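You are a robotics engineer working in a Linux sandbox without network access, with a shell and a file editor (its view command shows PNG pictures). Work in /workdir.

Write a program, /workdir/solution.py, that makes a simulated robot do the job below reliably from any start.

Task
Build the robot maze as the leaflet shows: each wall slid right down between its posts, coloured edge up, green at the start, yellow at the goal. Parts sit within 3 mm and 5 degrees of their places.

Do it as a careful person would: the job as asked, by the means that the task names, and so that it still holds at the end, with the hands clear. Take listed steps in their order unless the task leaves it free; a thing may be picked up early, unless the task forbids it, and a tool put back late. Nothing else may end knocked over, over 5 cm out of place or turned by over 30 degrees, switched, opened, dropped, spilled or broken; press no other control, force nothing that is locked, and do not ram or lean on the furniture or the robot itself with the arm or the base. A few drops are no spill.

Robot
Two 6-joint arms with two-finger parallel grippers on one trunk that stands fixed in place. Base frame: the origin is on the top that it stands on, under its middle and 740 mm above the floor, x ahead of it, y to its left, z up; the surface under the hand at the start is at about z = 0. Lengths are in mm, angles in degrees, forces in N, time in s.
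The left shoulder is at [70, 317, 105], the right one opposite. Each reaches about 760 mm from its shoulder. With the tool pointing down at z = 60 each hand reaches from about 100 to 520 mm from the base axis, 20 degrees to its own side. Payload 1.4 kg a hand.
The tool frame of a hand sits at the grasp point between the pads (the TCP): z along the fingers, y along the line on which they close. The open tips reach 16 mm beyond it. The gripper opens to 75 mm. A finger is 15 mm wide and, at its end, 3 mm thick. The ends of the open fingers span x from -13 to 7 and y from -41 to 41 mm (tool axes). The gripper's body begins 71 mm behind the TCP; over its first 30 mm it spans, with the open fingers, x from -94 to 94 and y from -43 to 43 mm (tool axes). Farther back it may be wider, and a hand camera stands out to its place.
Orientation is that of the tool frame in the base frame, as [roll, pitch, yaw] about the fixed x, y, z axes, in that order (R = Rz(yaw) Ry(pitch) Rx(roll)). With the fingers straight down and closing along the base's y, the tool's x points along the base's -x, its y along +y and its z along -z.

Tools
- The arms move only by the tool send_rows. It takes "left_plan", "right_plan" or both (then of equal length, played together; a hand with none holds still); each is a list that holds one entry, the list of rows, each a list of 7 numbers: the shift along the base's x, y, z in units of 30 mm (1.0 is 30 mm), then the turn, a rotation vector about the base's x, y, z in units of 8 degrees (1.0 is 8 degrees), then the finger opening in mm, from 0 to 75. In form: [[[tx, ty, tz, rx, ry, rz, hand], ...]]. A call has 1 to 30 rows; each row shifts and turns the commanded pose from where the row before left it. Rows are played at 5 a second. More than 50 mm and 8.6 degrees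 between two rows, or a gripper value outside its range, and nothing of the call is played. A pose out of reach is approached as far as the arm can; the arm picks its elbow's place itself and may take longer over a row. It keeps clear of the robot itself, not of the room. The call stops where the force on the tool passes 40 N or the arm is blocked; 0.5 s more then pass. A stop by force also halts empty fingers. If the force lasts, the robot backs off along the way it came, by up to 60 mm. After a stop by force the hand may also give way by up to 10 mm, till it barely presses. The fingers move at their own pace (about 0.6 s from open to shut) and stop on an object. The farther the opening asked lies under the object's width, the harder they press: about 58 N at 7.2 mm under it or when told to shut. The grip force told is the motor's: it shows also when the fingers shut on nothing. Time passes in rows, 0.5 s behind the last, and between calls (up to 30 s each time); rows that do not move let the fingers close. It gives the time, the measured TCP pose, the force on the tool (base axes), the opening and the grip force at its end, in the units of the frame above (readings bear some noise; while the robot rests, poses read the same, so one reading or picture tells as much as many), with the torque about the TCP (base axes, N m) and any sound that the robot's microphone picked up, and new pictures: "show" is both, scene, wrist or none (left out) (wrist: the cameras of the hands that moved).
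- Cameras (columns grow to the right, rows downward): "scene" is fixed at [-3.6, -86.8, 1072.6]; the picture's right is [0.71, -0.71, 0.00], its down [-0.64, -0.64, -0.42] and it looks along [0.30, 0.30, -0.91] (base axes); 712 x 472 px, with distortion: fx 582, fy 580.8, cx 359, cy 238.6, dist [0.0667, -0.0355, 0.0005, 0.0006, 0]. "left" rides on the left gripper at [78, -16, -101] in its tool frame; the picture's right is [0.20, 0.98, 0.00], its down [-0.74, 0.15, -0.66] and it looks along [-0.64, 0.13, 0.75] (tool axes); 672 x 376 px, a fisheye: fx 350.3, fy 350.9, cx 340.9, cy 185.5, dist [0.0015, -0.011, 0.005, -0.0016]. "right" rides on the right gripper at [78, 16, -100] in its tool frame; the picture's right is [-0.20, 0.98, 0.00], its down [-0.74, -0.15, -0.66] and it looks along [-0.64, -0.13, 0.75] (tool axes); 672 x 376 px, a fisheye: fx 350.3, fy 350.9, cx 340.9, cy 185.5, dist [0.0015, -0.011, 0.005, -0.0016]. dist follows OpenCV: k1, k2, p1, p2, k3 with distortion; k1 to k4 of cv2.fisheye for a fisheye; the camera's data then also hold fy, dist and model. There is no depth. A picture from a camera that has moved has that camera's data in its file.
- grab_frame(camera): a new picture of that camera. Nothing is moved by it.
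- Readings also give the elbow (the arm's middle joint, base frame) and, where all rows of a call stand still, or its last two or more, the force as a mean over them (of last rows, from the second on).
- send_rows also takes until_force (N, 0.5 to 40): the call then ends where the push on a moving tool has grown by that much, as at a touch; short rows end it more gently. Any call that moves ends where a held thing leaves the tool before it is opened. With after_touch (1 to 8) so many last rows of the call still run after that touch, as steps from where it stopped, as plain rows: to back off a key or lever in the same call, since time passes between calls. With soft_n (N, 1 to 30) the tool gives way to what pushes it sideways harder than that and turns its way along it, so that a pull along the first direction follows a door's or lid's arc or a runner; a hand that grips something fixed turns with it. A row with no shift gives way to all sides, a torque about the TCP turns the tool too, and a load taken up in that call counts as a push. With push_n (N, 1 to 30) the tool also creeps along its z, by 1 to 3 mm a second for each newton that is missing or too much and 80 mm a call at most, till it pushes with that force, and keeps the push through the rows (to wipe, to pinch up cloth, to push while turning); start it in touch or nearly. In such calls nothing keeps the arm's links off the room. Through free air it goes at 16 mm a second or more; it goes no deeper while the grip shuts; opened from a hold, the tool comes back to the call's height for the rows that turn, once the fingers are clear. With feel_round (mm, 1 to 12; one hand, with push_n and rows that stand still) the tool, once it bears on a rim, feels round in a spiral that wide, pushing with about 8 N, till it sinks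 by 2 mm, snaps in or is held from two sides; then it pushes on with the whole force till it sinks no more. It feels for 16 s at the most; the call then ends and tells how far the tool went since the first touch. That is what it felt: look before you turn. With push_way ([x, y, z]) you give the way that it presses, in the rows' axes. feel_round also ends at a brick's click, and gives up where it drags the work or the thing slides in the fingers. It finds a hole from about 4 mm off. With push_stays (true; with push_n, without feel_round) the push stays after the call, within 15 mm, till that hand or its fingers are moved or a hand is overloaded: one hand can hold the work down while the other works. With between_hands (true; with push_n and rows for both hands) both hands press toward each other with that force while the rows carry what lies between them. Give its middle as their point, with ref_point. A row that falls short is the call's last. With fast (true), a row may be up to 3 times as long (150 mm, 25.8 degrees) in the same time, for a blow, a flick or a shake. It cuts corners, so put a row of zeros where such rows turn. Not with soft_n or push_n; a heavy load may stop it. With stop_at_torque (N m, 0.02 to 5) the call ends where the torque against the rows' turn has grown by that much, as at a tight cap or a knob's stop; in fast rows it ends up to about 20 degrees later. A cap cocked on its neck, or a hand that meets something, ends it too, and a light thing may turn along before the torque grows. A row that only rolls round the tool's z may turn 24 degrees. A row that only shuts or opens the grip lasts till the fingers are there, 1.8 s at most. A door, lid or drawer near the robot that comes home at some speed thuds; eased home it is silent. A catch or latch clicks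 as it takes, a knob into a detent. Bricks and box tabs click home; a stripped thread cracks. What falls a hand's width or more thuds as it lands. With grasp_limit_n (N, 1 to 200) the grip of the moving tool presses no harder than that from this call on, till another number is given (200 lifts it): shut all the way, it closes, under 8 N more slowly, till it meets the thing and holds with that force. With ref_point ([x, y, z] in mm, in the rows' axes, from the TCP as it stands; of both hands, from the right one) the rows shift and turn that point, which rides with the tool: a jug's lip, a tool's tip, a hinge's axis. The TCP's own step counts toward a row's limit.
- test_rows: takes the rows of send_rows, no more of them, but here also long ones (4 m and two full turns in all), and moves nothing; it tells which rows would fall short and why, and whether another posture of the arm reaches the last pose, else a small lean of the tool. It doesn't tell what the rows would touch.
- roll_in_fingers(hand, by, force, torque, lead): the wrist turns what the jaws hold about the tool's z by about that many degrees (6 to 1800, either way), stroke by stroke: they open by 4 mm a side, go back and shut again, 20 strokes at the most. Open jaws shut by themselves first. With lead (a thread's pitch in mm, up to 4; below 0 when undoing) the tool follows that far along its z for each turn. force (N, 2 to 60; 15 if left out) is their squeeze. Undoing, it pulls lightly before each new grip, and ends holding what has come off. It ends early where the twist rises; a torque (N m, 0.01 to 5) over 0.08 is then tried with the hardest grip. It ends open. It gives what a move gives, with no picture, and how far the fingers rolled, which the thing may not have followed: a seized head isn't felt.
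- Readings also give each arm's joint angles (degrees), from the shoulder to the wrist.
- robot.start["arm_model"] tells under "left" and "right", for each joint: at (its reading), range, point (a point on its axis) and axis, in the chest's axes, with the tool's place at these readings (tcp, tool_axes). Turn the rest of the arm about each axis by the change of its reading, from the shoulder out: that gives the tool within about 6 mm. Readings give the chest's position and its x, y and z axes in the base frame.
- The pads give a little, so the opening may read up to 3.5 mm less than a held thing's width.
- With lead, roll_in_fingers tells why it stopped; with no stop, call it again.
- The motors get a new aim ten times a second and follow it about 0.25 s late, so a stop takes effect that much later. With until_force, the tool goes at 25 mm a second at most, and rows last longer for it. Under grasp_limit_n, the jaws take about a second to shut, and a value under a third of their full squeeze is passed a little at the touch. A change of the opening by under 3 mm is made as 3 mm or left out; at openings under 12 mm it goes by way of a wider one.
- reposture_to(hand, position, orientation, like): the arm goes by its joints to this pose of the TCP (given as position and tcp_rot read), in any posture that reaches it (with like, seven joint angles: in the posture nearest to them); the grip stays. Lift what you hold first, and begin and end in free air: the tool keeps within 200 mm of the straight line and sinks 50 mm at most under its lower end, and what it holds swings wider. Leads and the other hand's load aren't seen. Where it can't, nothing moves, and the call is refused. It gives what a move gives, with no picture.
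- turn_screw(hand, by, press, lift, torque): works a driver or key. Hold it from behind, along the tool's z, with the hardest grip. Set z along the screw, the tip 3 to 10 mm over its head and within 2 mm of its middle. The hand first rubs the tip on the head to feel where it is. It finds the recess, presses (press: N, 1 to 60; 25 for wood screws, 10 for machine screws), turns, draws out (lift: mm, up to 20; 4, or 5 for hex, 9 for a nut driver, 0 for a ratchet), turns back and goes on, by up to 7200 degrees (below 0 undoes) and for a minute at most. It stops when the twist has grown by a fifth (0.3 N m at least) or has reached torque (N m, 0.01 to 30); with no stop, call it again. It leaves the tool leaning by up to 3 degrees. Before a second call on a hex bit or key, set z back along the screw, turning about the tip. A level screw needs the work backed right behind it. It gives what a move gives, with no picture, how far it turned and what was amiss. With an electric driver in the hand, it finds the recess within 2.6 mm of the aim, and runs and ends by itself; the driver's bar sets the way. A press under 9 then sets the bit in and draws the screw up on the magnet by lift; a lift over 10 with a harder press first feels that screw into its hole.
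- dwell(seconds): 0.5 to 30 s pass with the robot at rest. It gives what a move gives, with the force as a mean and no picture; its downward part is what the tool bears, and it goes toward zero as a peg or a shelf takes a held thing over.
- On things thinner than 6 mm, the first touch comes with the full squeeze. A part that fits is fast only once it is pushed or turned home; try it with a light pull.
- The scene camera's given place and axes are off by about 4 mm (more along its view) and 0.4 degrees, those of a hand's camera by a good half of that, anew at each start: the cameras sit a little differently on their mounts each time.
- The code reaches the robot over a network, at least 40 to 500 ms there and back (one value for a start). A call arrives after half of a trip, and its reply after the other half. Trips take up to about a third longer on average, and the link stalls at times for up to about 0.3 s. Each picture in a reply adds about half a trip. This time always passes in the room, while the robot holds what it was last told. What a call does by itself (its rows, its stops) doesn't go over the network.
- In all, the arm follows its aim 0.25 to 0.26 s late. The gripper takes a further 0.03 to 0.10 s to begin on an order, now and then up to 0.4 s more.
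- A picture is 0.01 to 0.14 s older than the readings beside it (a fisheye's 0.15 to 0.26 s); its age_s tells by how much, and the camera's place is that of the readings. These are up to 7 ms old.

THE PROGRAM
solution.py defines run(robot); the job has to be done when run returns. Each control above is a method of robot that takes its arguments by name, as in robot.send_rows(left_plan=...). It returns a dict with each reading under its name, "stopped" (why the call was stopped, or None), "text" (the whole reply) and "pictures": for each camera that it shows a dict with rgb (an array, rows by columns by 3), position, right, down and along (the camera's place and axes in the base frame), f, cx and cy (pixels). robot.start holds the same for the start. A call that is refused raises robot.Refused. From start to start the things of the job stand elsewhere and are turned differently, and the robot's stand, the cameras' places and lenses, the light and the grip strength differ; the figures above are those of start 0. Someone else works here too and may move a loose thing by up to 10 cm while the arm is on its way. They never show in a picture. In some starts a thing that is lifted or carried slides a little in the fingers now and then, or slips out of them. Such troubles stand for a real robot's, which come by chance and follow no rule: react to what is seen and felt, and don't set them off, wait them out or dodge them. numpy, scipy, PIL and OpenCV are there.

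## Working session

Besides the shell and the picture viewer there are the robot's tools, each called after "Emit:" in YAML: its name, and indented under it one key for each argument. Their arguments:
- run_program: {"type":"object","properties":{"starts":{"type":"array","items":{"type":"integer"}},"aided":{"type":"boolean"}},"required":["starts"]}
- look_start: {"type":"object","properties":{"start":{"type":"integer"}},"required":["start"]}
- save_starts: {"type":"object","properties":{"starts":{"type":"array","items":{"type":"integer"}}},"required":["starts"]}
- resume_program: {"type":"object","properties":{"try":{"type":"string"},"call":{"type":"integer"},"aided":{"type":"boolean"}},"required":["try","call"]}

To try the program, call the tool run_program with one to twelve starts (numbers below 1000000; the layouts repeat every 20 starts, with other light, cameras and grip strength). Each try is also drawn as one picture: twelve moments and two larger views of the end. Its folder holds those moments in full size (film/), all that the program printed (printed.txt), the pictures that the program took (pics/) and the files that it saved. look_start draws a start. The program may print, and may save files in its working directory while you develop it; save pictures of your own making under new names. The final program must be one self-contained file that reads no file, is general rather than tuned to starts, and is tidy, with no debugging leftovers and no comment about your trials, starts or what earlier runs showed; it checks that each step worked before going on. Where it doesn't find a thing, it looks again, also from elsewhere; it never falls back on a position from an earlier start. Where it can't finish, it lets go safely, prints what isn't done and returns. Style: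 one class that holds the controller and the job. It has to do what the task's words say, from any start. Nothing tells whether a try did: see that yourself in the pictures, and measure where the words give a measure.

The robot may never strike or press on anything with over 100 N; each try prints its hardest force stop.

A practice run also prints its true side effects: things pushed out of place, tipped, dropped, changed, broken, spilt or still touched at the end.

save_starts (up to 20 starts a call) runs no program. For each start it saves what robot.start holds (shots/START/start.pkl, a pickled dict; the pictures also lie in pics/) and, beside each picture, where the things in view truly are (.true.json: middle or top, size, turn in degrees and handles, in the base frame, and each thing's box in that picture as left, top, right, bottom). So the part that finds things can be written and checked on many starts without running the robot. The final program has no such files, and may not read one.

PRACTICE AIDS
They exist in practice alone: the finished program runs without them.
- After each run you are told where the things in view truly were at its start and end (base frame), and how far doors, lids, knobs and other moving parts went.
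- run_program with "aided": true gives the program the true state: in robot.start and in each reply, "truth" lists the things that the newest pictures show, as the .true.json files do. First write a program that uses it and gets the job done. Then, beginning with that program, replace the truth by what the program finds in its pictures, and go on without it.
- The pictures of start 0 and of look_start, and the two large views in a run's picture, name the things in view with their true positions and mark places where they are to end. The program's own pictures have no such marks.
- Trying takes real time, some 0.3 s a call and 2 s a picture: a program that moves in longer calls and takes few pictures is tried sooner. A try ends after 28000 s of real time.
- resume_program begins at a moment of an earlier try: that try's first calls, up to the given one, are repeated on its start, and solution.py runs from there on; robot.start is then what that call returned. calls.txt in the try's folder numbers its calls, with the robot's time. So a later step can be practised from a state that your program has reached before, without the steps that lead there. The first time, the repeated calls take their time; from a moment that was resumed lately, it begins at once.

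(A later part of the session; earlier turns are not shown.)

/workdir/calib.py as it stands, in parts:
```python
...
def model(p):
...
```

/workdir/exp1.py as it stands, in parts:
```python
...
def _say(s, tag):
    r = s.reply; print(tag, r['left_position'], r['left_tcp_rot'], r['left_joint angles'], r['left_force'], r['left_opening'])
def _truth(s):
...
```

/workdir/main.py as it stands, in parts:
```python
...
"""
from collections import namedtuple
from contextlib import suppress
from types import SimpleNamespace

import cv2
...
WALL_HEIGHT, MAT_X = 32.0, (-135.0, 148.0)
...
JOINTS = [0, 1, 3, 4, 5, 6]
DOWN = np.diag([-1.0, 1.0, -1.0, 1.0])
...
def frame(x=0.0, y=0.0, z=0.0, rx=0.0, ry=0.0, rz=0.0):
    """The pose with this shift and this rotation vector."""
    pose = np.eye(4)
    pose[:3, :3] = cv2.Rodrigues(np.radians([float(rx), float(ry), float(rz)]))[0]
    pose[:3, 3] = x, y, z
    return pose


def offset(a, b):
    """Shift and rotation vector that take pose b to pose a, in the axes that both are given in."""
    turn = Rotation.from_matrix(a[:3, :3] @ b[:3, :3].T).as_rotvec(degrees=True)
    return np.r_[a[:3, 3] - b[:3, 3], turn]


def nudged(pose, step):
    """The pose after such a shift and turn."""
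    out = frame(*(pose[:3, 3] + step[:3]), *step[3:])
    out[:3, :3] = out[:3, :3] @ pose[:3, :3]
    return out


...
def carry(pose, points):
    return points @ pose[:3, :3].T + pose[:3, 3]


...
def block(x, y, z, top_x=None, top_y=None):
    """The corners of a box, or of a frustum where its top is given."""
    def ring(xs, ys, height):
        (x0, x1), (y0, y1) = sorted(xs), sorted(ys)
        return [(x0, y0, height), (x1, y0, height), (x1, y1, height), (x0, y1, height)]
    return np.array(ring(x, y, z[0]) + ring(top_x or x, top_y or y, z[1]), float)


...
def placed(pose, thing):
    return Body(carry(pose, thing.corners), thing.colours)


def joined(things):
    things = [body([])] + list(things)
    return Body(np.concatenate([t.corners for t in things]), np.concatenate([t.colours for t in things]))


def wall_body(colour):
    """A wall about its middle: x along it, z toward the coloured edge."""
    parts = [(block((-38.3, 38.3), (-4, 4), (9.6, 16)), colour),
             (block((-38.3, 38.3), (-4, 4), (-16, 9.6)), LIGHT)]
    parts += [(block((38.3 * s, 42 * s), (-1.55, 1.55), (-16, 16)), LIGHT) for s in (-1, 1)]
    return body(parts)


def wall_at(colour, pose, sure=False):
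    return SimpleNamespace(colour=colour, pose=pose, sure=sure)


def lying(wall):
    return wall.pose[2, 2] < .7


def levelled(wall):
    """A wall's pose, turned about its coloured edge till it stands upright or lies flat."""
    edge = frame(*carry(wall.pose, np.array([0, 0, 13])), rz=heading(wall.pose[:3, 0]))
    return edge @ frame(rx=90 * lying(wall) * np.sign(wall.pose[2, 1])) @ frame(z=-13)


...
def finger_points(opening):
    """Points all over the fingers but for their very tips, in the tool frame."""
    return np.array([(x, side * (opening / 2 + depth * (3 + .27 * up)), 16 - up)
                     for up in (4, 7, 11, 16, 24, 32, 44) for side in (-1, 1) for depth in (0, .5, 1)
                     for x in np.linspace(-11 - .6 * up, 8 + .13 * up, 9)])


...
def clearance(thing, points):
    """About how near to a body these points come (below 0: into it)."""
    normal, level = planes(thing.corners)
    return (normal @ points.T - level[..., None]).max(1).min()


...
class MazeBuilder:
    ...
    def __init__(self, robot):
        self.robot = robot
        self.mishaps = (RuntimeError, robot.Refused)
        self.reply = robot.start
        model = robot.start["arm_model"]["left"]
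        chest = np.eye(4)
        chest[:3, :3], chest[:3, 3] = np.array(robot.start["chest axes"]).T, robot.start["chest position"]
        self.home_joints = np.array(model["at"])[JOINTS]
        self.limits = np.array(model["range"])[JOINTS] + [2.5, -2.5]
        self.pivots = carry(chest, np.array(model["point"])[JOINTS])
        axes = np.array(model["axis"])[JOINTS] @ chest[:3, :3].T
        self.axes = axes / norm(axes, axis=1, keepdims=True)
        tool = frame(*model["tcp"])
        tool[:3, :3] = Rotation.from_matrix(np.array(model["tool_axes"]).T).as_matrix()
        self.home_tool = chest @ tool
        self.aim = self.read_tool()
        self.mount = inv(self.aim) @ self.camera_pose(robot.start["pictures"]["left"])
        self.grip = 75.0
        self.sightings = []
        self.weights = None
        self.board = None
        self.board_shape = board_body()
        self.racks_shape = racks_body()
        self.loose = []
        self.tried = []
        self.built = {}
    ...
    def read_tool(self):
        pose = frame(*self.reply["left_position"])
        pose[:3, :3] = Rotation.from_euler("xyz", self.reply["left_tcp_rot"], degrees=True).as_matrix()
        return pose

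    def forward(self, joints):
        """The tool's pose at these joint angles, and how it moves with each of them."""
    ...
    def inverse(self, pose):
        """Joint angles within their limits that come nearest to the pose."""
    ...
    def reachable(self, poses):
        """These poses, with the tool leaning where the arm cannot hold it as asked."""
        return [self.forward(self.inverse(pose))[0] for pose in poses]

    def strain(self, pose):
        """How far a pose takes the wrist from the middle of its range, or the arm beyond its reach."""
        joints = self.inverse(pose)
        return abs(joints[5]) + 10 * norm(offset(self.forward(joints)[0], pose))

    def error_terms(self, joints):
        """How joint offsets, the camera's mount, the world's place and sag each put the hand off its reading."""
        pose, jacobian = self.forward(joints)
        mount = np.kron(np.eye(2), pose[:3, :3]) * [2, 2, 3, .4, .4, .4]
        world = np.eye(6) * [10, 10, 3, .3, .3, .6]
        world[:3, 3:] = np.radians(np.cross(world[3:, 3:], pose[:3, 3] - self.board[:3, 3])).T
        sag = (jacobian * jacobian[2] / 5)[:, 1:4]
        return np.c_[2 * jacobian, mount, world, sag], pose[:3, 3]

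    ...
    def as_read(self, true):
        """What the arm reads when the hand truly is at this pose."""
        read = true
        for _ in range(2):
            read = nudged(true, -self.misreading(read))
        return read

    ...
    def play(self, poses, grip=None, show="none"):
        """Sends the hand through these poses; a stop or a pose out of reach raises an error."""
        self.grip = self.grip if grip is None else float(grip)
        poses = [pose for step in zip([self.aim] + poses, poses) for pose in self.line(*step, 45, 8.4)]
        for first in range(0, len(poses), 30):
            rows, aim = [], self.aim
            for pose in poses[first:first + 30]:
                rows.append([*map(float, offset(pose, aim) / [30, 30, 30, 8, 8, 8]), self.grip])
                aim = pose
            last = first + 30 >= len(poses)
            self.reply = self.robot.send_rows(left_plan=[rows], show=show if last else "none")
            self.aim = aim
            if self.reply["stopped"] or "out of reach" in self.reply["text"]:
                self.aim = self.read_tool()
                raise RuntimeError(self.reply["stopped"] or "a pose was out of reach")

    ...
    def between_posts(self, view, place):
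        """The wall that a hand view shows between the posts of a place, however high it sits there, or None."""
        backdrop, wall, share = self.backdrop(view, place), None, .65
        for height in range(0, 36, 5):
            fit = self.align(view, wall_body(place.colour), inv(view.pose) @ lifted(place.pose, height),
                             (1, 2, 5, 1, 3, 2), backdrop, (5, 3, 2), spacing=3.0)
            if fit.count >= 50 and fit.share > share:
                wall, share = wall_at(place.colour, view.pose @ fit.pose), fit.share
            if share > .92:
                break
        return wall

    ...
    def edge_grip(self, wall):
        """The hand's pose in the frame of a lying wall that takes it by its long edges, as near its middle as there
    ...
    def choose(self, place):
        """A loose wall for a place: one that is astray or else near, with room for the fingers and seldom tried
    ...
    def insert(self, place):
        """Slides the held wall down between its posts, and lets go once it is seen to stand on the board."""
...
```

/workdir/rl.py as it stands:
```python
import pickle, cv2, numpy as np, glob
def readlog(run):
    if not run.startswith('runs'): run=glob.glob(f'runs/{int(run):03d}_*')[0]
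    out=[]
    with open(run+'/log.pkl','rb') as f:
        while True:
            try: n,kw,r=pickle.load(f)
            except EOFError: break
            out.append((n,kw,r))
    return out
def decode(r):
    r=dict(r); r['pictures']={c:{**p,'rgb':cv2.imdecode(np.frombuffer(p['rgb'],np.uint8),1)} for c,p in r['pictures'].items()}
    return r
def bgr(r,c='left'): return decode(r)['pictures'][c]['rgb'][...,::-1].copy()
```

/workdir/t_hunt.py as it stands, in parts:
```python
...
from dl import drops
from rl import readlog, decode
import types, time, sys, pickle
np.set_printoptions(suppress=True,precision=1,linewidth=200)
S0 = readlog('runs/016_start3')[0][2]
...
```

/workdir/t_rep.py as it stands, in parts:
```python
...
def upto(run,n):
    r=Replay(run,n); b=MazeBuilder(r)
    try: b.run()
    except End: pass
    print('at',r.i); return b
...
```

```bash
cd /workdir && sed -n 830,1215p main.py
```

```text
    def calibrate(self):
        """Measures the hand against the board from three places."""
        self.sightings = []
        for place in ((-50, 0, 130, 0), (-20, 60, 100, 0), (-20, -60, 100, -45)):
            self.hover(*place)
            self.locate(self.view("left"))
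        if not self.sightings:
            raise RuntimeError("the hand's camera did not make out the board")

    def hunt(self, colour, view):
        """A wall that a view shows and that is not known of, however it lies, measured from two sides; or None."""
        pose, views = self.search(colour, [view]), []
        if pose is None:
            return None
        for turn in (-35, 35):
            hand = frame(*pose[:2, 3], 120, rz=heading(pose[:3, 3] - self.pivots[1]) + turn) @ frame(x=-45) @ DOWN
            self.settle(self.as_read(hand), None if self.held else 60)
            views.append(self.view("left"))
            self.locate(views[-1])
        pose = self.search(colour, views, pose)
        if pose is None:
            return None
        free = wall_at(colour, pose, sure=True)
        level = wall_at(colour, levelled(free), sure=True)
        as_level, as_free = (np.mean([self.refit(view, wall) for view in views]) for wall in (level, free))
        if max(as_level, as_free) < .75:
            return None
        return level if as_level > as_free - .04 else free

    def lacks(self, colour):
        """Whether the kit has more walls of a colour than are known of."""
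        known = [*self.built.values(), *(w for w in self.loose if w.sure), *filter(None, [self.held])]
        return sum(w.colour == colour for w in known) < sum(row[1] == colour for row in LEAFLET)

    def survey(self, view):
        """Notes the loose walls in a view. Missing ones are hunted first, as a fallen wall may pass for a standing one."""
        for colour in NAME:
            while self.lacks(colour) and (wall := self.hunt(colour, view)):
                self.loose.append(wall)
        self.update_loose(view)

    def take_stock(self):
        """Looks from above for the board and the loose walls, in case they have moved; returns that view."""
        self.park()
        view = self.view("scene")
        board = self.find_board(view)
        if board is not None and norm(offset(board, self.board)) > 5:
            for wall in self.built.values():
                wall.pose = board @ inv(self.board) @ wall.pose
            self.board, self.loose = board, []
            self.calibrate()
            self.update_loose(view)
        self.loose = [w for w in self.loose if not lying(w) and self.top_shows(view, w)]
        self.survey(view)
        return view

    def room_beside(self, wall):
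        """How far from a wall's middle plane the nearest thing stands, where the fingers go down."""
        points = [carry(self.board, post_places() + [x, y, 0]) for x in (-6, 6) for y in (-6, 6)]
        rim = np.array([(x, y, 0) for x in np.linspace(-42, 42, 15) for y in (-4, 4)])
        points += [carry(w.pose, rim) for w in [*self.loose, *self.built.values()] if w is not wall]
        points = carry(inv(wall.pose), np.concatenate(points))
        return np.abs(points[np.abs(points[:, 0]) < 24, 1]).min(initial=100)

    def blocked(self, place, but):
        """Whether a loose wall is in a place."""
        points = carry(place.pose, np.array([(x, 0, z) for x in range(-36, 37, 4) for z in (-12, -6, 0)]))
        return any(clearance(placed(w.pose, wall_body(w.colour)), points) < 2 for w in self.loose if w is not but)

    def edge_grip(self, wall):
        """The hand's pose in the frame of a lying wall that takes it by its long edges, as near its middle as there
        is room for the fingers and for the gripper's body before the leaflet; or None."""
        others = joined([placed(self.board, self.board_shape), placed(self.board, self.racks_shape),
                         *(placed(w.pose, wall_body(w.colour)) for w in [*self.loose, *self.built.values()] if w is not wall)])
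        fingers, housing = finger_points(self.EDGE_OPENING), block((-94, 94), (-43, 43), (-101, -71))
        best, least = None, np.inf
        for along in range(-45, 46, 3):
            for turn in (0, 180):
                grip = frame(x=along, rx=-90 * np.sign(wall.pose[2, 1])) @ frame(z=10, rz=turn) @ DOWN
                hand = wall.pose @ grip
                room = clearance(others, carry(hand @ frame(z=-2), fingers))
                if room < -.3 or hand[2, 2] > -.85 or carry(inv(self.board) @ hand, housing)[:, 0].max() > MAT_X[1] + 55:
                    continue
                cost = abs(along) + 12 * max(0, 3 - room) + self.strain(hand) / 10
                if cost < least:
                    best, least = grip, cost
        return best

    def choose(self, place):
        """A loose wall for a place: one that is astray or else near, with room for the fingers and seldom tried
        before. None if a look round shows none."""
        def tries(wall):
            return sum(apart(wall, w) < 20 for w in self.tried)

        def usable(wall):
            return (wall.colour == place.colour and wall.sure and tries(wall) < 5
                    and not (lying(wall) and self.edge_grip(wall) is None))

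        def cost(wall):
            astray = lying(wall) or abs((inv(self.board) @ wall.pose)[1, 3]) < 160
            cramped = 0 if lying(wall) else max(0, 22 - self.room_beside(wall))
            return apart(wall, place) - 700 * astray + 50 * cramped + 500 * tries(wall)

        lookouts = [(-40, 220, 45), (-40, -220, -45), (-50, 0, 0), (70, 220, 30), (70, -220, -30)]
        while not (options := list(filter(usable, self.loose))):
            if not lookouts:
                return None
            x, y, turn = lookouts.pop(0)
            self.hover(x, y, 125, turn)
            for view in (self.view("left"), self.view("scene")):
                self.survey(view)
        self.tried.append(min(options, key=cost))
        return self.tried[-1]

    def on_wall(self):
        """The hand's pose in the frame of a wall that it is to take."""
        return frame(z=self.GRIP_RISE) @ DOWN @ frame(y=-self.pad_side)

    def facing(self, pose, hand_on_wall):
        """The wall's pose or its half turn, whichever suits the arm better."""
        return min((pose, pose @ frame(rz=180)), key=lambda option: self.strain(option @ hand_on_wall))

    def look_at(self, wall, height):
        """The view from over a wall, with the open fingers in line with it."""
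        self.settle(self.as_read(self.facing(wall.pose, self.on_wall()) @ frame(x=-10, z=height) @ self.on_wall()), 34)
        return self.view("left")

    def approach(self, wall):
        """Goes over a loose wall and returns it as it is seen from there."""
        view = self.look_at(wall, 55)
        self.loose = [w for w in self.loose if w is not wall]
        for seen in self.update_loose(view):
            if seen.colour == wall.colour and apart(seen, wall) < 20:
                return seen
        if not self.refit(view, wall):
            raise RuntimeError("the wall is no longer where it was")
        return wall

    def inspect(self, place, view):
        """The wall that a hand view shows at a place, or None."""
        self.loose = [w for w in self.loose if apart(w, place) > 15]
        if not self.locate(view):
            raise RuntimeError("the board could not be made out")
        return self.between_posts(view, place)

    # ------------------------------------------------------------------ the job

    def holding(self, width=7.5):
        return self.grip == 0 and abs(self.reply["left_opening"] - width) < 2

    def grasp(self, wall, on_wall, opening, width, height):
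        """Steers the open fingers over a wall at this height, lowers them round it and shuts them."""
        self.loose = [w for w in self.loose if w is not wall]
        error = offset(wall.pose @ on_wall @ frame(z=-height), self.hand())
        for _ in range(5):
            self.settle(nudged(self.aim, error), opening)
            if not self.refit(self.view("left"), wall):
                raise RuntimeError("the wall is no longer where it was")
            error = offset(wall.pose @ on_wall @ frame(z=-height), self.hand())
            along, across, _ = np.abs(error[:3] @ (wall.pose @ on_wall)[:3, :3])
            if along < 2.5 and across < (opening - width) / 9 and norm(error[3:]) < 1.5:
                break
        down = self.as_read(wall.pose @ on_wall)
        self.slide(down @ frame(z=-6), 6)
        for _ in range(3):
            short = self.read_tool()[2, 3] - down[2, 3]
            if not 2 < short < 13:
                break
            self.rise(-short)
        if self.read_tool()[2, 3] - down[2, 3] > 5:
            raise RuntimeError("the fingers did not get down beside the wall")
        self.play([self.aim] * 4, 0)
        if not self.holding(width):
            raise RuntimeError("the fingers did not close on the wall")
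        self.tried = [w for w in self.tried if apart(w, wall) > 20]

    def pick(self, wall):
        """Takes the standing wall under the hand by the middle of its faces and lifts it."""
        on_wall = self.on_wall()
        wall.pose = self.facing(wall.pose, on_wall)
        self.grasp(wall, on_wall, np.clip(2 * (self.room_beside(wall) - 11), 16, 26), 7.5, 26)
        x, _, z = (inv(self.hand()) @ wall.pose)[:3, 3]
        self.held = wall_at(wall.colour, frame(x, self.pad_side, z) @ DOWN)
        self.taken_from = self.read_tool() @ self.held.pose
        self.rise(45, show="wrist")
        if not self.holding():
            raise RuntimeError("the wall has left the fingers")
        self.check_held(self.view("left"))

    def topple(self, side):
        """Points the fingers upward, clear of the leaflet, with the coloured edge (on this side of the tool) on top,
        and eases the grip: the wall tips over onto the lower finger, coloured edge toward the palm."""
        outward = frame(*self.pivots[1][:2], rz=-55)
        start = outward @ frame(300, 0, 130, rz=-90 * side) @ DOWN
        arc = self.reachable(self.line(start, outward @ frame(480, 0, 325, ry=-118) @ frame(rz=-90 * side) @ DOWN))
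        self.play(self.route(start) + arc + arc[-1:] * 2)
        for _ in range(3):
            self.play([self.aim] * 4, WALL_HEIGHT + 5)
            self.play([self.aim] * 4, 0)
            if self.reply["left_opening"] < 9:
                break
        self.play(arc[::-1] + [start])

    def stand_up(self, wall):
        """Stands a lying wall on a free spot of the board and returns it. If it cannot be taken squarely by its
        middle where it lies, it is first laid flat there."""
        spots = [wall_at(wall.colour, self.board @ frame(x, y, WALL_HEIGHT / 2, rz=90), sure=True) for x, y in FREE_SPOTS]
        spot = max(spots, key=lambda s: min([apart(s, w) for w in self.loose if w is not wall] + [100]))
        for _ in range(3):
            grip = self.edge_grip(wall)
            if grip is None:
                break
            self.settle(self.as_read(wall.pose @ grip @ frame(z=-55)), self.EDGE_OPENING)
            self.locate(self.view("left"))
            self.grasp(wall, grip, self.EDGE_OPENING, WALL_HEIGHT - 1, 38)
            self.slide(self.aim @ frame(z=-50), 9)
            if abs(grip[0, 3]) < 1 and abs(wall.pose[2, 1]) > .995 and self.holding(WALL_HEIGHT - 1):
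                with suppress(*self.mishaps):
                    self.topple(np.sign(inv(grip)[1, 2]))
            if self.reply["left_opening"] < 1.2:
                raise RuntimeError("the wall has left the fingers")
            upright = self.reply["left_opening"] < 9
            on_spot = DOWN @ frame(x=-inv(grip)[0, 3])
            hand = self.facing(spot.pose, on_spot) @ on_spot
            self.set_down(self.as_read(hand))
            wall = spot if upright else wall_at(wall.colour, hand @ frame(z=2) @ inv(grip), sure=True)
            self.loose.append(wall)
            if upright:
                return wall
        raise RuntimeError("the fallen wall could not be stood up")

    def gauge(self, slot):
        """The hand's true pose, the held wall's lean, and how far its lower corners are off those of its slot."""
        view = self.view("left")
        if not self.holding():
            raise RuntimeError("the wall has left the fingers")
        held = self.check_held(view) if self.locate(view) else None
        if held is None:
            raise RuntimeError("the board or the held wall could not be made out")
        hand = view.pose @ inv(self.mount)
        pose = inv(slot) @ hand @ held
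        corners = np.array([(-42, 0, -16), (42, 0, -16)])
        return hand, norm(offset(pose, np.eye(4))[3:]), carry(pose, corners) - corners

    def line_up(self, slot):
        """Brings the held wall squarely over its grooves, just clear of the posts; returns the hand's true pose."""
        target = self.as_read(lifted(slot, POST_HEIGHT + 18) @ inv(self.held.pose))
        for attempt in range(10):
            self.settle(target)
            hand, lean, miss = self.gauge(slot)
            if attempt and np.abs(miss[:, :2]).max() < min(.6 + .15 * attempt, 1.5) and lean < 1.2:
                return hand
            target = nudged(self.aim, offset(lifted(slot, POST_HEIGHT + 5) @ inv(self.held.pose), hand))
        raise RuntimeError("the wall could not be lined up")

    def insert(self, place):
        """Slides the held wall down between its posts, and lets go once it is seen to stand on the board."""
        slot = self.facing(place.pose, inv(self.held.pose))
        hand = self.line_up(slot)
        down = nudged(self.aim, offset(self.as_read(slot @ inv(self.held.pose)), self.as_read(hand)))
        way = self.line(self.aim, down, 3.5)
        self.play(way[:-6] + [way[-7]], show="wrist")
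        _, lean, miss = self.gauge(slot)
        if miss[:, 2].mean() > POST_HEIGHT - 6 or np.abs(miss[:, :2]).max() > 2 or lean > 3:
            raise RuntimeError("the wall did not enter its grooves")
        self.play(way[-6:])
        for _ in range(3):
            self.play([lifted(self.aim, -6)] * 2, show="wrist")
            hand, lean, miss = self.gauge(slot)
            height = miss[:, 2].mean()
            if height < 1.8:
                return self.release(down)
            if lean > 2.5:
                square = offset(lifted(slot, height) @ inv(self.held.pose), hand)
                down = nudged(down, square)
                self.play(self.line(self.aim, nudged(self.aim, square)) * 2)
        raise RuntimeError("the wall did not go right down")

    def release(self, eased):
        """Eases the push to this pose, opens the fingers, at first by a little, and lifts them clear."""
        width = self.reply["left_opening"]
        self.play(self.reachable([eased] * 2))
        if width < 5:
            self.play([self.aim] * 4, 12)
        self.play([self.aim] * 2, max(22, width + 10))
        self.held = None
        self.rise(45, show="wrist")

    def set_down(self, down):
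        """Lowers the hand to this reading, at which the wall meets the ground, and lets go."""
        target = lifted(down, 24)
        for _ in range(2):
            self.settle(target)
            target = nudged(self.aim, offset(lifted(down, 18), self.aim))
        self.slide(lifted(down, -4), 4)
        self.release(down)

    def put_back(self):
        self.set_down(self.taken_from @ inv(self.held.pose))

    def withdraw(self):
        """Lifts the hand clear after a mishap; it keeps a wall that it still holds."""
        if self.held and self.holding():
            self.held.sure = False
        else:
            self.held = None
            self.play([self.aim] * 2, np.clip(self.reply["left_opening"] + 6, 20, 75))
        self.rise(np.clip(self.TRAVEL - self.aim[2, 3], 0, 70))

    def planned(self, index):
        _, colour, x, y, turn = LEAFLET[index]
        return wall_at(colour, self.board @ frame(x, y, WALL_HEIGHT / 2, rz=turn))

    def fill(self, index, look_first):
        """One go at a place of the leaflet; it counts as built once its wall is seen to sit there."""
        place = self.planned(index)
        wall = self.inspect(place, self.look_at(place, 75)) if look_first and not self.held else None
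        if not sits_at(place, wall):
            if not (self.held or wall):
                wall = self.choose(place)
                if wall is None:
                    print(f"Wall {index + 1}: no {NAME[place.colour]} wall was found that can be taken.")
                    return
                if lying(wall):
                    wall = self.stand_up(wall)
                if self.blocked(place, wall):
                    print(f"Wall {index + 1}: another wall is in the way.")
                    return
                wall = self.approach(wall)
            if not self.held:
                self.pick(wall)
            self.insert(place)
            if not sits_at(place, self.inspect(place, self.view("left"))):
                raise RuntimeError("the wall does not show right down in its place")
        self.built[index] = place

    def build(self, index, look_first=False):
        """Fills a place of the leaflet, with a fresh look at things after each mishap."""
        for attempt in range(6):
            try:
                if attempt:
                    self.withdraw()
                    if attempt > 2 or not self.held:
                        self.take_stock()
                return self.fill(index, look_first or attempt > 0)
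            except self.mishaps as mishap:
                print(f"Wall {index + 1}: {mishap}.")
        self.withdraw()
        if self.held:
            self.put_back()

    def stand_clear(self):
        """Ends with the hand empty and away from the maze."""
        for _ in range(3):
            try:
                self.withdraw()
                if self.held:
                    self.put_back()
                if self.board is not None:
                    self.park()
                return
            except self.mishaps as mishap:
                print(f"Standing clear: {mishap}.")

    def run(self):
        try:
            self.seek_board()
            self.update_loose(self.view("scene"))
            self.calibrate()
            for index in range(len(LEAFLET)):
                self.build(index)
            view = self.take_stock()
            for index in range(len(LEAFLET)):
                if index not in self.built or not self.top_shows(view, self.built[index]):
                    self.built.pop(index, None)
                    self.build(index, look_first=True)
        except self.mishaps as mishap:
            print(f"Stopped: {mishap}.")
        self.stand_clear()
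        missing = [f"the {NAME[colour]} wall at ({x}, {y}) of step {step}"
                   for index, (step, colour, x, y, _) in enumerate(LEAFLET) if index not in self.built]
        print("Not done: " + "; ".join(missing) + "." if missing else "The maze is built.")


def run(robot):
    MazeBuilder(robot).run()
```

```bash
cd /workdir && cat devtail.py faults2.py mk.sh env.sh rec.py t_rep.py; ls runs
```

```text
# ---- development wrapper
import pickle as _pk, time as _tm
np.set_printoptions(suppress=True, linewidth=200)
_big = np.ones(30_000_000, np.uint8); del _big
class _Proxy:
    def __init__(self, robot):
        self._r = robot; self.start = robot.start; self.Refused = robot.Refused
        self._f = open('log.pkl', 'wb'); self._n = 0
        self._save('start', {}, robot.start)
    def _save(self, name, kw, r):
        r = dict(r)
        r['pictures'] = {c: {**p, 'rgb': cv2.imencode('.png', p['rgb'])[1].tobytes()} for c, p in (r.get('pictures') or {}).items()}
        _pk.dump((name, kw, r), self._f); self._f.flush()
    def __getattr__(self, name):
        def call(**kw):
            r = getattr(self._r, name)(**kw)
            if name != 'test_rows':
                self._n += 1
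            self._save(name, kw, r)
            if r.get('pictures') or r.get('stopped'):
                print(f'   [call {self._n} {name} t={r.get("time")}]')
            return r
        return call

_last = []
def _wrap(name, after):
    fn = getattr(MazeBuilder, name)
    def g(self, *a, **k):
        if name != 'align': n = len(_last)
        out = fn(self, *a, **k)
        after(self, out, *a, **k)
        return out
    setattr(MazeBuilder, name, g)
_I = np.eye(4)
def _o(p, q=_I, n=2): return np.round(offset(p, q), n)
def _al(s, fit, *a, **k): _last.append(fit); del _last[:-30]
def _fit(pose): return min(_last, key=lambda f: np.abs(f.pose - pose).sum())
_wrap('align', _al)
def _held(s, out, view):
    if out is None: return print('  held None', [round(f.share, 2) for f in _last[-11:]])
    f = _fit(inv(s.mount) @ out); print('  held', _o(out, DOWN), round(f.share, 2), f.count, getattr(f, 'whole', None))
_wrap('check_held', _held)
def _gauge(s, out, slot):
    m = out[2]; print('  gauge', np.round(np.r_[m.mean(0), out[1], np.degrees((m[0, 2] - m[1, 2]) / 84), np.degrees((m[1, 1] - m[0, 1]) / 84)], 2), s.reply['left_force'])
_wrap('gauge', _gauge)
def _w(w): return None if w is None else f'{NAME[w.colour]} {np.round(w.pose[:3, 3], 1)} yaw {heading(w.pose[:3, 0]):.0f} tilt {np.degrees(np.arccos(np.clip(w.pose[2, 2], -1, 1))):.0f} pitch {np.degrees(np.arcsin(w.pose[2, 0])):.0f}'
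_wrap('refit', lambda s, out, view, wall: print('  refit', _w(wall), round(_last[-1].share, 2), _last[-1].count))
_wrap('search', lambda s, out, colour, views, near=None: print('  search', NAME[colour], [v.camera for v in views], out is not None and _w(wall_at(colour, out))))
_wrap('hunt', lambda s, out, colour, view: print('  HUNT', NAME[colour], view.camera, _w(out)))
_wrap('edge_grip', lambda s, out, wall: print('  edge_grip', _w(wall), None if out is None else round(out[0, 3])))
_wrap('grasp', lambda s, out, wall, on, *a: print('  grasped', s.reply['left_opening'], _o(s.hand(), wall.pose @ on, 1), s.reply['left_force']))
_wrap('topple', lambda s, out, side: print('  TOPPLED', s.reply['left_opening']))
_wrap('set_down', lambda s, out, down: print('  SET DOWN', _o(down, n=0)))
_wrap('locate', lambda s, out, view: None if out and len(s.sightings) > 3 else print('  located', out, round(_last[-1].share, 2), _last[-1].count, _o(view.pose @ inv(s.mount), view.read)))
def _bp(s, out, view, place):
    print('  in place', view.camera, 'None ' + str(round(_last[-1].share, 2)) if out is None else f'{_o(out.pose, place.pose)} {_fit(inv(view.pose) @ out.pose).share:.2f}')
_wrap('between_posts', _bp)
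_wrap('find_board', lambda s, out, view: print('  board', None if out is None else _o(out, n=1), [round(f.share, 2) for f in _last[-2:]]))
def _ul(s, out, view):
    if view.camera == 'scene': print('  walls', [(NAME[w.colour][0], *[round(float(v)) for v in _o(w.pose)[[0, 1, 5]]]) for w in out])
_wrap('update_loose', _ul)
_wrap('approach', lambda s, out, wall: print('  pick', NAME[out.colour], _o(out.pose, n=1), 'moved', round(apart(out, wall), 1), 'room', round(s.room_beside(out))))
_wrap('pick', lambda s, out, wall: print('  grip', s.reply['left_opening'], s.reply['left_gripper_force']))
_build = MazeBuilder.build
def _b(s, index, **k):
    print('wall', index, 't', s.reply.get('time'), k); return _build(s, index, **k)
MazeBuilder.build = _b
_run = run
def run(robot):
    t = _tm.time(); c = _tm.process_time()
    _run(_Proxy(robot))
    print(' '*2600)
    print('real', round(_tm.time() - t), 'cpu', round(_tm.process_time() - c))

# ---- fault injection: the fingers open by a little at a random row of the carry
_insert = MazeBuilder.insert
def _faulty_insert(s, place):
    if not hasattr(s, '_rng'):
        s._rng = np.random.default_rng(int(s.robot.start['pictures']['scene']['rgb'].sum() % 99731))
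        s._drops = list(s._rng.choice(10, _NDROPS, replace=False))
    index = next(i for i in range(10) if apart(s.planned(i), place) < 5)
    if index in s._drops:
        s._drops.remove(index)
        inner = s.robot.send_rows
        def once(left_plan, **kw):
            rows = left_plan[0]; r = s._rng.integers(0, max(1, len(rows) - 3))
            for row in rows[r:]: row[6] = 13.0
            del s.robot.send_rows
            print('FAULT drop from row', r, 'of', len(rows))
            return inner(left_plan=[rows], **kw)
        s.robot.send_rows = once
    return _insert(s, place)
MazeBuilder.insert = _faulty_insert
_survey = MazeBuilder.survey
def _sv(s, view):
    print('  TRUTH', [(t['name'][0], t['centre'], t['yaw'], t['tilt']) for t in s.reply.get('truth', []) if 'wall' in t['name'] and (t['tilt'] > 3 or t['centre'][2] not in (23, 28))])
    return _survey(s, view)
MazeBuilder.survey = _sv
_NDROPS = 2
cat /workdir/main.py /workdir/devtail.py > /workdir/solution.py
export MALLOC_TRIM_THRESHOLD_=1000000000 MALLOC_MMAP_THRESHOLD_=1000000000 OMP_NUM_THREADS=1 OPENBLAS_NUM_THREADS=1
import sys,re,glob
for d in sorted(glob.glob(f'runs/{int(sys.argv[1]):03d}_*'),key=lambda d:int(d.split('start')[1])):
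    if len(sys.argv)>2 and d.split('start')[1] not in sys.argv[2].split(','): continue
    print('==',d); call=0; last=None
    for l in open(d+'/printed.txt').read().split('\n'):
        m=re.match(r'\s*\[call (\d+)',l)
        if m: call=int(m[1])
        if l.startswith(('Wall ','Stopped','Standing','FAULT','Not done','The maze','Traceback','  HUNT','  TOPP','  SET','  SHOVE')) or (l.startswith('  TRUTH') and len(l)>12):
            if l!=last: print(f' c{call}',l[:150])
            last=l
import sys; from rl import *
import main as M; from main import *
np.set_printoptions(suppress=True,linewidth=200,precision=2)
class End(BaseException): pass
class Replay:
    class Refused(Exception): pass
    def __init__(s,run,stop=10**9):
        s.L=[l for l in readlog(run) if l[0]!='test_rows']; s.i=0; s.start=decode(s.L[0][2]); s.stop=stop
    def __getattr__(s,name):
        def call(**kw):
            s.i+=1
            if s.i>=len(s.L) or s.i>s.stop or s.L[s.i][0]!=name: raise End()
            return decode(s.L[s.i][2])
        return call
def upto(run,n):
    r=Replay(run,n); b=MazeBuilder(r)
    try: b.run()
    except End: pass
    print('at',r.i); return b
if __name__=='__main__':
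    b=upto('runs/018_start9',50); v=b.view('left'); place=b.planned(2)
    print([ (w.colour,w.pose[:3,3]) for w in b.loose]); print(b.locate(v))
    for h in range(0,36,5):
        f=b.align(v,wall_body(RED),inv(v.pose)@lifted(place.pose,h),(1,2,5,1,3,2),b.backdrop(v,place),(5,3,2),spacing=3.0)
        print(h,f.share,f.count,offset(v.pose@f.pose,place.pose))
002_start16
003_start1
004_start1
005_start1
006_start0
006_start2
006_start3
006_start4
007_start10
007_start11
007_start12
007_start5
007_start6
007_start7
007_start8
007_start9
008_start13
008_start14
008_start15
008_start16
008_start17
008_start18
008_start19
008_start20
008_start21
008_start23
008_start25
008_start30
009_start22
009_start24
009_start26
009_start27
009_start28
009_start29
009_start31
009_start32
009_start33
009_start34
009_start35
009_start36
010_start1
010_start13
010_start4
011_start1
011_start13
011_start4
011_start7
012_start13
012_start4
013_start4
014_start37
014_start38
014_start39
014_start40
014_start41
014_start42
014_start43
014_start44
014_start45
014_start46
014_start47
014_start48
015_start1
015_start2
016_start0
016_start10
016_start3
016_start5
016_start6
016_start7
016_start8
016_start9
017_start0
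017_start1
017_start2
017_start3
017_start4
017_start5
017_start6
017_start7
018_start10
018_start11
018_start12
018_start13
018_start14
018_start15
018_start2
018_start4
018_start8
018_start9
```

```bash
cd /workdir && source env.sh && python rec.py 18 9 && python - <<'E'
from rl import *
L=[l for l in readlog('runs/018_start9') if l[0]!='test_rows']
n=0
for i,l in enumerate(L):
    t=l[2].get('text','')
    if 'out of reach' in t:
        print(i,l[0],len(l[1]['left_plan'][0]),t[:700].replace('\n',' | '), l[2]['left_joint angles']); n+=1
        if n>2: break
print(L[0][2]['arm_model']['left'])
E
```

```text
== runs/018_start9
 c42 FAULT drop from row 11 of 15
 c43 Wall 3: the wall has left the fingers.
 c49   HUNT red scene red [417.6 385.2  25.5] yaw 90 tilt 0 pitch -0
 c61 Wall 3: the wall did not enter its grooves.
 c68   TRUTH [('r', [192.0, 534.0, 109.0], -150.0, 1)]
 c70   HUNT red scene red [419.2 385.2  27. ] yaw 90 tilt 0 pitch 0
 c74 Wall 3: the wall did not enter its grooves.
 c77   TRUTH [('r', [191.0, 535.0, 108.0], -150.0, 1)]
 c81 Wall 3: the wall did not enter its grooves.
 c84   TRUTH [('r', [192.0, 535.0, 107.0], -150.0, 2)]
 c88 Wall 3: the wall did not enter its grooves.
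 c95   SET DOWN [ 371.  522.   39. -122.  126.   -1.]
 c101 FAULT drop from row 2 of 23
 c102 Wall 4: the wall has left the fingers.
 c106   TRUTH [('r', [448.0, 365.0, 11.0], -90.0, 111)]
 c108   HUNT red scene red [373.7 520.   25. ] yaw 91 tilt 0 pitch 0
 c110   HUNT red scene red [446.4 380.3  11.8] yaw 91 tilt 113 pitch 1
 c113 Wall 4: a pose was out of reach.
 c113 Stopped: a pose was out of reach.
 c113 Standing clear: a pose was out of reach.
 c113 Not done: the red wall at (90, 90) of step 2; the red wall at (45, 135) of step 3; the green wall at (-45, 135) of step 3; the red wall at (-45, 45) o
113 send_rows 13 time: 377.8 | left_position: [501.7, 400.5, 73.0] | left_tcp_rot: [-179.8, 6.5, -90.4] | left_force: [-10.3, -3.0, -6.0] | left_torque: [0.24, -1.0, -0.04] | left_opening: 40.0 | left_gripper_force: 0.0 | left_joint angles: [-15.9, 44.5, 0.0, 53.9, 79.6, 96.2, 73.6] | left_elbow: [257.1, 356.1, 292.9] | left hand out of reach, approached as far as the arm can: row 1 (row 1: joint 4 at its end (1 is at the shoulder); short by 7.0 mm and 0.0 degrees) | right_position: [392.7, -296.3, 126.5] | right_tcp_rot: [179.7, -1.7, 179.9] | right_force: [0.4, -0.2, 0.2] | right_torque: [0.01, 0.01, -0.03] | right_opening: 75.1 | right_gripper_force: 0.0 | right_joint angles: [0.4, 25.2, 0.0, 73.6, 82.8, 89.7, 0.5] | right_elbow: [193.1,  [-15.9, 44.5, 0.0, 53.9, 79.6, 96.2, 73.6]
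115 send_rows 4 time: 380.3 | left_position: [502.4, 400.8, 74.3] | left_tcp_rot: [-179.6, 6.7, -90.4] | left_force: [0.6, -0.2, -1.7] | left_torque: [0.19, -0.91, -0.04] | left_opening: 46.2 | left_gripper_force: 0.1 | left_joint angles: [-15.8, 44.5, 0.0, 53.5, 79.7, 96.3, 73.6] | left_elbow: [257.1, 356.1, 292.9] | left hand out of reach, approached as far as the arm can: row 1 (row 1: joint 4 at its end (1 is at the shoulder); short by 5.0 mm and 0.0 degrees) | right_position: [392.7, -296.3, 126.5] | right_tcp_rot: [179.7, -1.7, 179.9] | right_force: [-0.4, -1.2, 0.9] | right_torque: [0.01, 0.02, 0.01] | right_opening: 75.1 | right_gripper_force: 0.1 | right_joint angles: [0.4, 25.2, 0.0, 73.6, 82.8, 89.7, 0.5] | right_elbow: [193.1, - [-15.8, 44.5, 0.0, 53.5, 79.7, 96.3, 73.6]
117 send_rows 4 time: 382.7 | left_position: [499.2, 400.2, 73.4] | left_tcp_rot: [179.8, 6.5, -90.5] | left_force: [5.9, 1.7, -1.7] | left_torque: [0.24, -0.92, -0.03] | left_opening: 52.2 | left_gripper_force: 0.0 | left_joint angles: [-15.9, 44.3, 0.0, 54.2, 80.0, 96.3, 73.6] | left_elbow: [257.0, 356.0, 294.0] | left hand out of reach, approached as far as the arm can: row 2 (row 2: joint 4 at its end (1 is at the shoulder); short by 10.0 mm and 0.0 degrees) | right_position: [392.7, -296.3, 126.5] | right_tcp_rot: [179.7, -1.7, 179.9] | right_force: [-0.4, -0.3, -0.2] | right_torque: [0.01, 0.01, -0.03] | right_opening: 75.1 | right_gripper_force: 0.1 | right_joint angles: [0.4, 25.2, 0.0, 73.6, 82.8, 89.7, 0.5] | right_elbow: [193.1,  [-15.9, 44.3, 0.0, 54.2, 80.0, 96.3, 73.6]
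{'at': [-61.88, 21.63, 0.0, 85.62, 72.56, 90.52, -61.76], 'range': [[-148.0, 173.0], [-88.0, 118.0], [0.0, 0.0], [2.0, 175.0], [-88.0, 88.0], [2.0, 178.0], [-118.0, 118.0]], 'point': [[60.0, 300.0, -40.9], [69.4, 317.6, 0.0], [69.4, 317.6, 0.0], [115.3, 403.5, 245.4], [234.0, 625.5, 230.1], [252.7, 660.6, 156.2], [233.9, 626.0, 120.8]], 'axis': [[0.0, 0.0, -1.0], [-0.882, 0.4713, 0.0], [0.0, 0.0, 0.0], [-0.882, 0.4713, 0.0], [-0.882, 0.4713, 0.0], [0.4713, 0.882, 0.0032], [0.0064, -0.0071, 1.0]], 'slides': [False, False, False, False, False, False, False], 'tcp': [189.0, 626.8, -9.9], 'tool_axes': [[-1.0, -0.0022, 0.0064], [-0.0021, 1.0, 0.0071], [-0.0064, 0.0071, -1.0]]}
```

```bash
cd /workdir && source env.sh && cp main.py main_v6a.py && python - <<'E'
s=open('main.py').read()
s=s.replace("if fit.count >= 50 and fit.share > share:","if fit.count >= 30 and fit.share > share:")
s=s.replace('''from collections import namedtuple
''','''import re
from collections import namedtuple
''')
s=s.replace('''        self.limits = np.array(model["range"])[JOINTS] + [2.5, -2.5]
''','''        self.ends = np.array(model["range"])[JOINTS]
        self.limits = self.ends + [2.5, -2.5]
''')
s=s.replace('''                self.aim = self.read_tool()
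                raise RuntimeError(self.reply["stopped"] or "a pose was out of reach")
''','''                self.aim = self.halted_aim()
                raise RuntimeError(self.reply["stopped"] or "a pose was out of reach")

    def halted_aim(self):
        """Where the command stands after a stop: at the reading, but for joints that are told to be at their ends."""
        joints = self.inverse(self.read_tool())
        before = self.forward(joints)[0]
        for i in (int(number) - 1 for number in re.findall(r"joint ([1-6]) at its end", self.reply["text"])):
            joints[i] = self.ends[i, np.abs(self.ends[i] - joints[i]).argmin()]
        return nudged(self.read_tool(), offset(self.forward(joints)[0], before))
''')
open('main.py','w').write(s)
E
cat > tmp/t1.py <<'E'
import sys; sys.path.insert(0,'/workdir')
from t_rep import *
import main_v6a as M6
import t_rep
t_rep.MazeBuilder=M6.MazeBuilder
b=upto('runs/018_start9',111)
for w in b.loose: print(w.colour,w.pose[:3,3],lying(w))
w=[w for w in b.loose if lying(w)][0]
th=np.degrees(np.arctan2(w.pose[2,1],w.pose[2,2])); print(th)
for f in (0,.25,.5,.75,1):
  for turn in (0,180):
    rx=-90*np.sign(th)*(1-f)-th*f
    grip=frame(rx=rx)@frame(z=10,rz=turn)@DOWN
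    h=w.pose@grip
    for back in (0,55):
        r=b.as_read(h@frame(z=-back)); j=b.inverse(r)
        hs=carry(inv(b.board)@h,block((-94, 94), (-43, 43), (-101, -71)))
        print(f,turn,back,j,offset(b.forward(j)[0],r),(hs[:,0]-.5*(hs[:,2]+12)).max())
for x,y,z in ((420,370,42),(420,190,42),(420,190,92),(420,280,105)):
    print(x,y,z,b.inverse(b.as_read(frame(x+4,y+15,z,rz=90)@DOWN)))
E
python tmp/t1.py
```

```text
Wall 3: the wall has left the fingers.
Wall 3: the wall did not enter its grooves.
Wall 3: the wall did not enter its grooves.
Wall 3: the wall did not enter its grooves.
Wall 3: the wall did not enter its grooves.
Wall 3: the wall did not enter its grooves.
Wall 4: the wall has left the fingers.
at 112
4 [373.78 519.66  23.  ] False
4 [327.35 519.95  23.  ] False
4 [235.5  519.47  23.  ] False
4 [375.33  69.17  23.  ] False
4 [283.97  68.39  23.  ] False
4 [238.41  67.67  23.  ] False
5 [329.68  68.57  23.  ] False
4 [446.45 380.34  11.76] True
112.58638955021496
0 0 0 [-13.44  49.65  60.92  85.31  96.56  76.1 ] [-0. -0. -0.  0. -0.  0.] 155.12011181463768
0 0 55 [-12.88  43.43  57.81  85.5   95.95  76.37] [-1.15 -0.17 -1.22  1.2  -9.16 -0.11] 155.12011181463768
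0 180 0 [ -1.48  46.3   67.49  82.86  93.04 -92.74] [-0.  0. -0.  0. -0. -0.] 155.12011181463765
0 180 55 [ -0.81  41.86  61.91  85.5   94.17 -93.01] [-0.9   0.04 -1.    0.88 -7.44 -1.24] 155.12011181463765
0.25 0 0 [-13.93  43.28  70.34  76.67  95.5   75.05] [-0. -0. -0.  0. -0.  0.] 145.7016509288528
0.25 0 55 [-13.36  42.33  59.18  85.5   95.22  75.54] [-0.41 -0.07 -0.45  0.45 -3.32 -0.  ] 145.7016509288528
0.25 180 0 [ -1.52  40.19  76.21  74.59  92.97 -92.98] [-0.  0. -0.  0. -0. -0.] 145.7016509288528
0.25 180 55 [ -1.2   40.56  63.24  85.5   93.24 -92.88] [-0.21  0.01 -0.24  0.22 -1.74 -0.26] 145.7016509288528
0.5 0 0 [-14.47  37.43  78.9   68.4   94.32  74.05] [-0. -0. -0.  0. -0.  0.] 135.970081936812
0.5 0 55 [-13.95  38.23  65.2   81.34  94.27  74.52] [-0. -0. -0.  0. -0.  0.] 135.970081936812
0.5 180 0 [ -1.57  34.47  84.37  66.51  92.88 -93.22] [-0.  0. -0.  0. -0. -0.] 135.970081936812
0.5 180 55 [ -1.38  34.74  71.47  79.14  92.89 -93.07] [-0.  0. -0.  0. -0. -0.] 135.970081936812
0.75 0 0 [-15.07  32.01  86.89  60.34  93.    73.1 ] [-0. -0. -0.  0. -0.  0.] 126.0198456507257
0.75 0 55 [-14.73  30.83  76.01  72.36  92.98  73.38] [-0. -0. -0.  0. -0.  0.] 126.0198456507257
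0.75 180 0 [ -1.63  29.07  92.1   58.53  92.75 -93.47] [-0.  0. -0.  0. -0. -0.] 126.01984565072567
0.75 180 55 [ -1.46  27.51  81.66  70.51  92.75 -93.36] [-0.  0. -0.  0. -0. -0.] 126.01984565072567
1 0 0 [-15.73  26.95  94.43  52.39  91.53  72.21] [-0. -0. -0.  0. -0.  0.] 115.94750495755645
1 0 55 [-15.61  24.08  85.73  63.9   91.5   72.27] [-0. -0. -0.  0. -0.  0.] 115.94750495755645
1 180 0 [ -1.7   23.97  99.52  50.57  92.6  -93.72] [-0.  0. -0.  0. -0. -0.] 115.94750495755645
1 180 55 [ -1.57  20.76  91.04  62.2   92.58 -93.65] [-0.  0. -0.  0. -0. -0.] 115.94750495755645
420 370 42 [-17.87  21.66  97.32  54.88  90.62  69.48]
420 190 42 [ 11.2   19.15 100.85  53.87  89.82  98.52]
420 190 92 [11.18 16.8  92.23 64.78 89.78 98.45]
420 280 105 [-3.76 15.36 91.09 67.38 89.88 83.48]
```

```bash
cd /workdir && source env.sh && python - <<'E'
s=open('main.py').read()
old=s[s.index("    def edge_grip(self, wall):"):s.index("    def choose(self, place):")]
new='''    def edge_grip(self, wall):
        """The hand's pose in the frame of a lying wall that takes it by its long edges, as near its middle and as
        squarely as the arm's reach, the room for the fingers and the leaning leaflet allow; or None."""
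        walls = [placed(w.pose, wall_body(w.colour)) for w in [*self.loose, *self.built.values()] if w is not wall]
        others = joined([placed(self.board, self.board_shape), placed(self.board, self.racks_shape), *walls])
        fingers, housing = finger_points(self.EDGE_OPENING), block((-94, 94), (-43, 43), (-101, -71))
        tipped = np.degrees(np.arctan2(wall.pose[2, 1], wall.pose[2, 2]))
        square = 90 * np.sign(tipped)
        best, least = None, np.inf
        for skew, along, turn in product((0, (tipped - square) / 2), sorted(range(-45, 46, 3), key=abs), (0, 180)):
            grip = frame(x=along, rx=-square - skew) @ frame(z=10, rz=turn) @ DOWN
            hand = wall.pose @ grip
            room = clearance(others, carry(hand @ frame(z=-2), fingers))
            x, _, z = carry(inv(self.board) @ hand, housing).T
            cost = abs(along) + abs(skew) + 12 * max(0, 3 - room)
            if cost > least or room < -.3 or hand[2, 2] > -.85 or max(x - z / 2) > MAT_X[1] + 8:
                continue
            cost += self.strain(hand) / 10
            if cost < least and self.shortfall(hand @ frame(z=-55)) < 2:
                best, least = grip, cost
        return best

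'''
s=s.replace(old,new)
s=s.replace('''from contextlib import suppress
''','''from contextlib import suppress
from itertools import product
''')
old=s[s.index("    def strain(self, pose):"):s.index("    def error_terms(self, joints):")]
new='''    def shortfall(self, pose):
        return norm(offset(self.reachable([pose])[0], pose))

    def strain(self, pose):
        """How far a pose takes the wrist from the middle of its range, or the arm beyond its reach."""
        return abs(self.inverse(pose)[5]) + 10 * self.shortfall(pose)

'''
s=s.replace(old,new)
s=s.replace('''            wall = spot if upright else wall_at(wall.colour, hand @ frame(z=2) @ inv(grip), sure=True)
''','''            laid = levelled(wall_at(wall.colour, hand @ frame(z=2) @ inv(grip)))
            wall = spot if upright else wall_at(wall.colour, laid, sure=True)
''')
open('main.py','w').write(s)
E
cat > tmp/t1.py <<'E'
import sys,time; sys.path.insert(0,'/workdir')
from t_rep import *
import main_v6a as M6
import t_rep
t_rep.MazeBuilder=M6.MazeBuilder
b=upto('runs/018_start9',111)
b.__class__=M.MazeBuilder
w=[w for w in b.loose if lying(w)][0]
t=time.time(); g=b.edge_grip(w); print(time.time()-t, offset(w.pose@g,DOWN), g)
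E
python tmp/t1.py | tail -5; cat main.py devtail.py faults2.py > solution.py
```

```text
Wall 3: the wall did not enter its grooves.
Wall 3: the wall did not enter its grooves.
Wall 3: the wall did not enter its grooves.
Wall 4: the wall has left the fingers.
at 112Traceback (most recent call last):
  File "/workdir/tmp/t1.py", line 9, in <module>
    t=time.time(); g=b.edge_grip(w); print(time.time()-t, offset(w.pose@g,DOWN), g)
                                                                 ~~~~~~^~
ValueError: matmul: Input operand 1 does not have enough dimensions (has 0, gufunc core with signature (n?,k),(k,m?)->(n?,m?) requires 1)
```

```bash
cd /workdir && source env.sh && cat >> tmp/t1.py <<'E'
E
python - <<'E' 2>&1 | tail -40
import sys,time
from t_rep import *
import main_v6a as M6
import t_rep
t_rep.MazeBuilder=M6.MazeBuilder
b=upto('runs/018_start9',111)
b.__class__=M.MazeBuilder
wall=[w for w in b.loose if lying(w)][0]
self=b
print(offset(inv(b.board)@wall.pose,np.eye(4)))
walls = [placed(w.pose, wall_body(w.colour)) for w in [*self.loose, *self.built.values()] if w is not wall]
others = joined([placed(self.board, self.board_shape), placed(self.board, self.racks_shape), *walls])
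fingers, housing = finger_points(self.EDGE_OPENING), block((-94, 94), (-43, 43), (-101, -71))
tipped = np.degrees(np.arctan2(wall.pose[2, 1], wall.pose[2, 2]))
square = 90 * np.sign(tipped)
for skew, along, turn in product((0, (tipped - square) / 2), (-30,-15,0,15,30), (0, 180)):
    grip = frame(x=along, rx=-square - skew) @ frame(z=10, rz=turn) @ DOWN
    hand = wall.pose @ grip
    room = clearance(others, carry(hand @ frame(z=-2), fingers))
    x, _, z = carry(inv(self.board) @ hand, housing).T
    print(round(skew),along,turn,round(room,1),round(max(x-z/2)),round(b.shortfall(hand@frame(z=-55)),1))
E
```

```text
Wall 3: the wall has left the fingers.
Wall 3: the wall did not enter its grooves.
Wall 3: the wall did not enter its grooves.
Wall 3: the wall did not enter its grooves.
Wall 3: the wall did not enter its grooves.
Wall 3: the wall did not enter its grooves.
Wall 4: the wall has left the fingers.
at 112
[118.11  84.91  -0.24  85.96  85.6   58.  ]
0 -30 0 -1.0 162 15.1
0 -30 180 -1.1 162 14.1
0 -15 0 -0.8 161 15.4
0 -15 180 -0.9 161 14.0
0 0 0 -0.6 161 15.8
0 0 180 -0.7 161 14.0
0 15 0 -0.4 161 16.2
0 15 180 -0.5 161 14.1
0 30 0 -0.2 161 16.6
0 30 180 -0.2 161 14.2
11 -30 0 -1.6 142 3.1
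11 -30 180 -1.8 142 2.2
11 -15 0 3.3 142 3.5
11 -15 180 -1.9 142 2.2
11 0 0 3.6 142 3.9
11 0 180 3.0 142 2.3
11 15 0 2.0 142 4.3
11 15 180 3.7 142 2.4
11 30 0 -1.4 142 4.8
11 30 180 2.9 142 2.6
```

```bash
cd /workdir && source env.sh && python - <<'E'
s=open('main.py').read()
s=s.replace("if cost < least and self.shortfall(hand @ frame(z=-55)) < 2:","if cost < least and self.shortfall(self.as_read(hand @ frame(z=-55))) < 2:")
open('main.py','w').write(s)
E
python tmp/t1.py | tail -5; cat main.py devtail.py faults2.py > solution.py
```

```text
at 112
0.32195091247558594 [448.41 380.21  21.57   9.49   8.27  90.32] [[-1.    0.    0.    0.  ]
 [ 0.   -0.2  -0.98  9.81]
 [ 0.   -0.98  0.2  -1.96]
 [ 0.    0.    0.    1.  ]]
```

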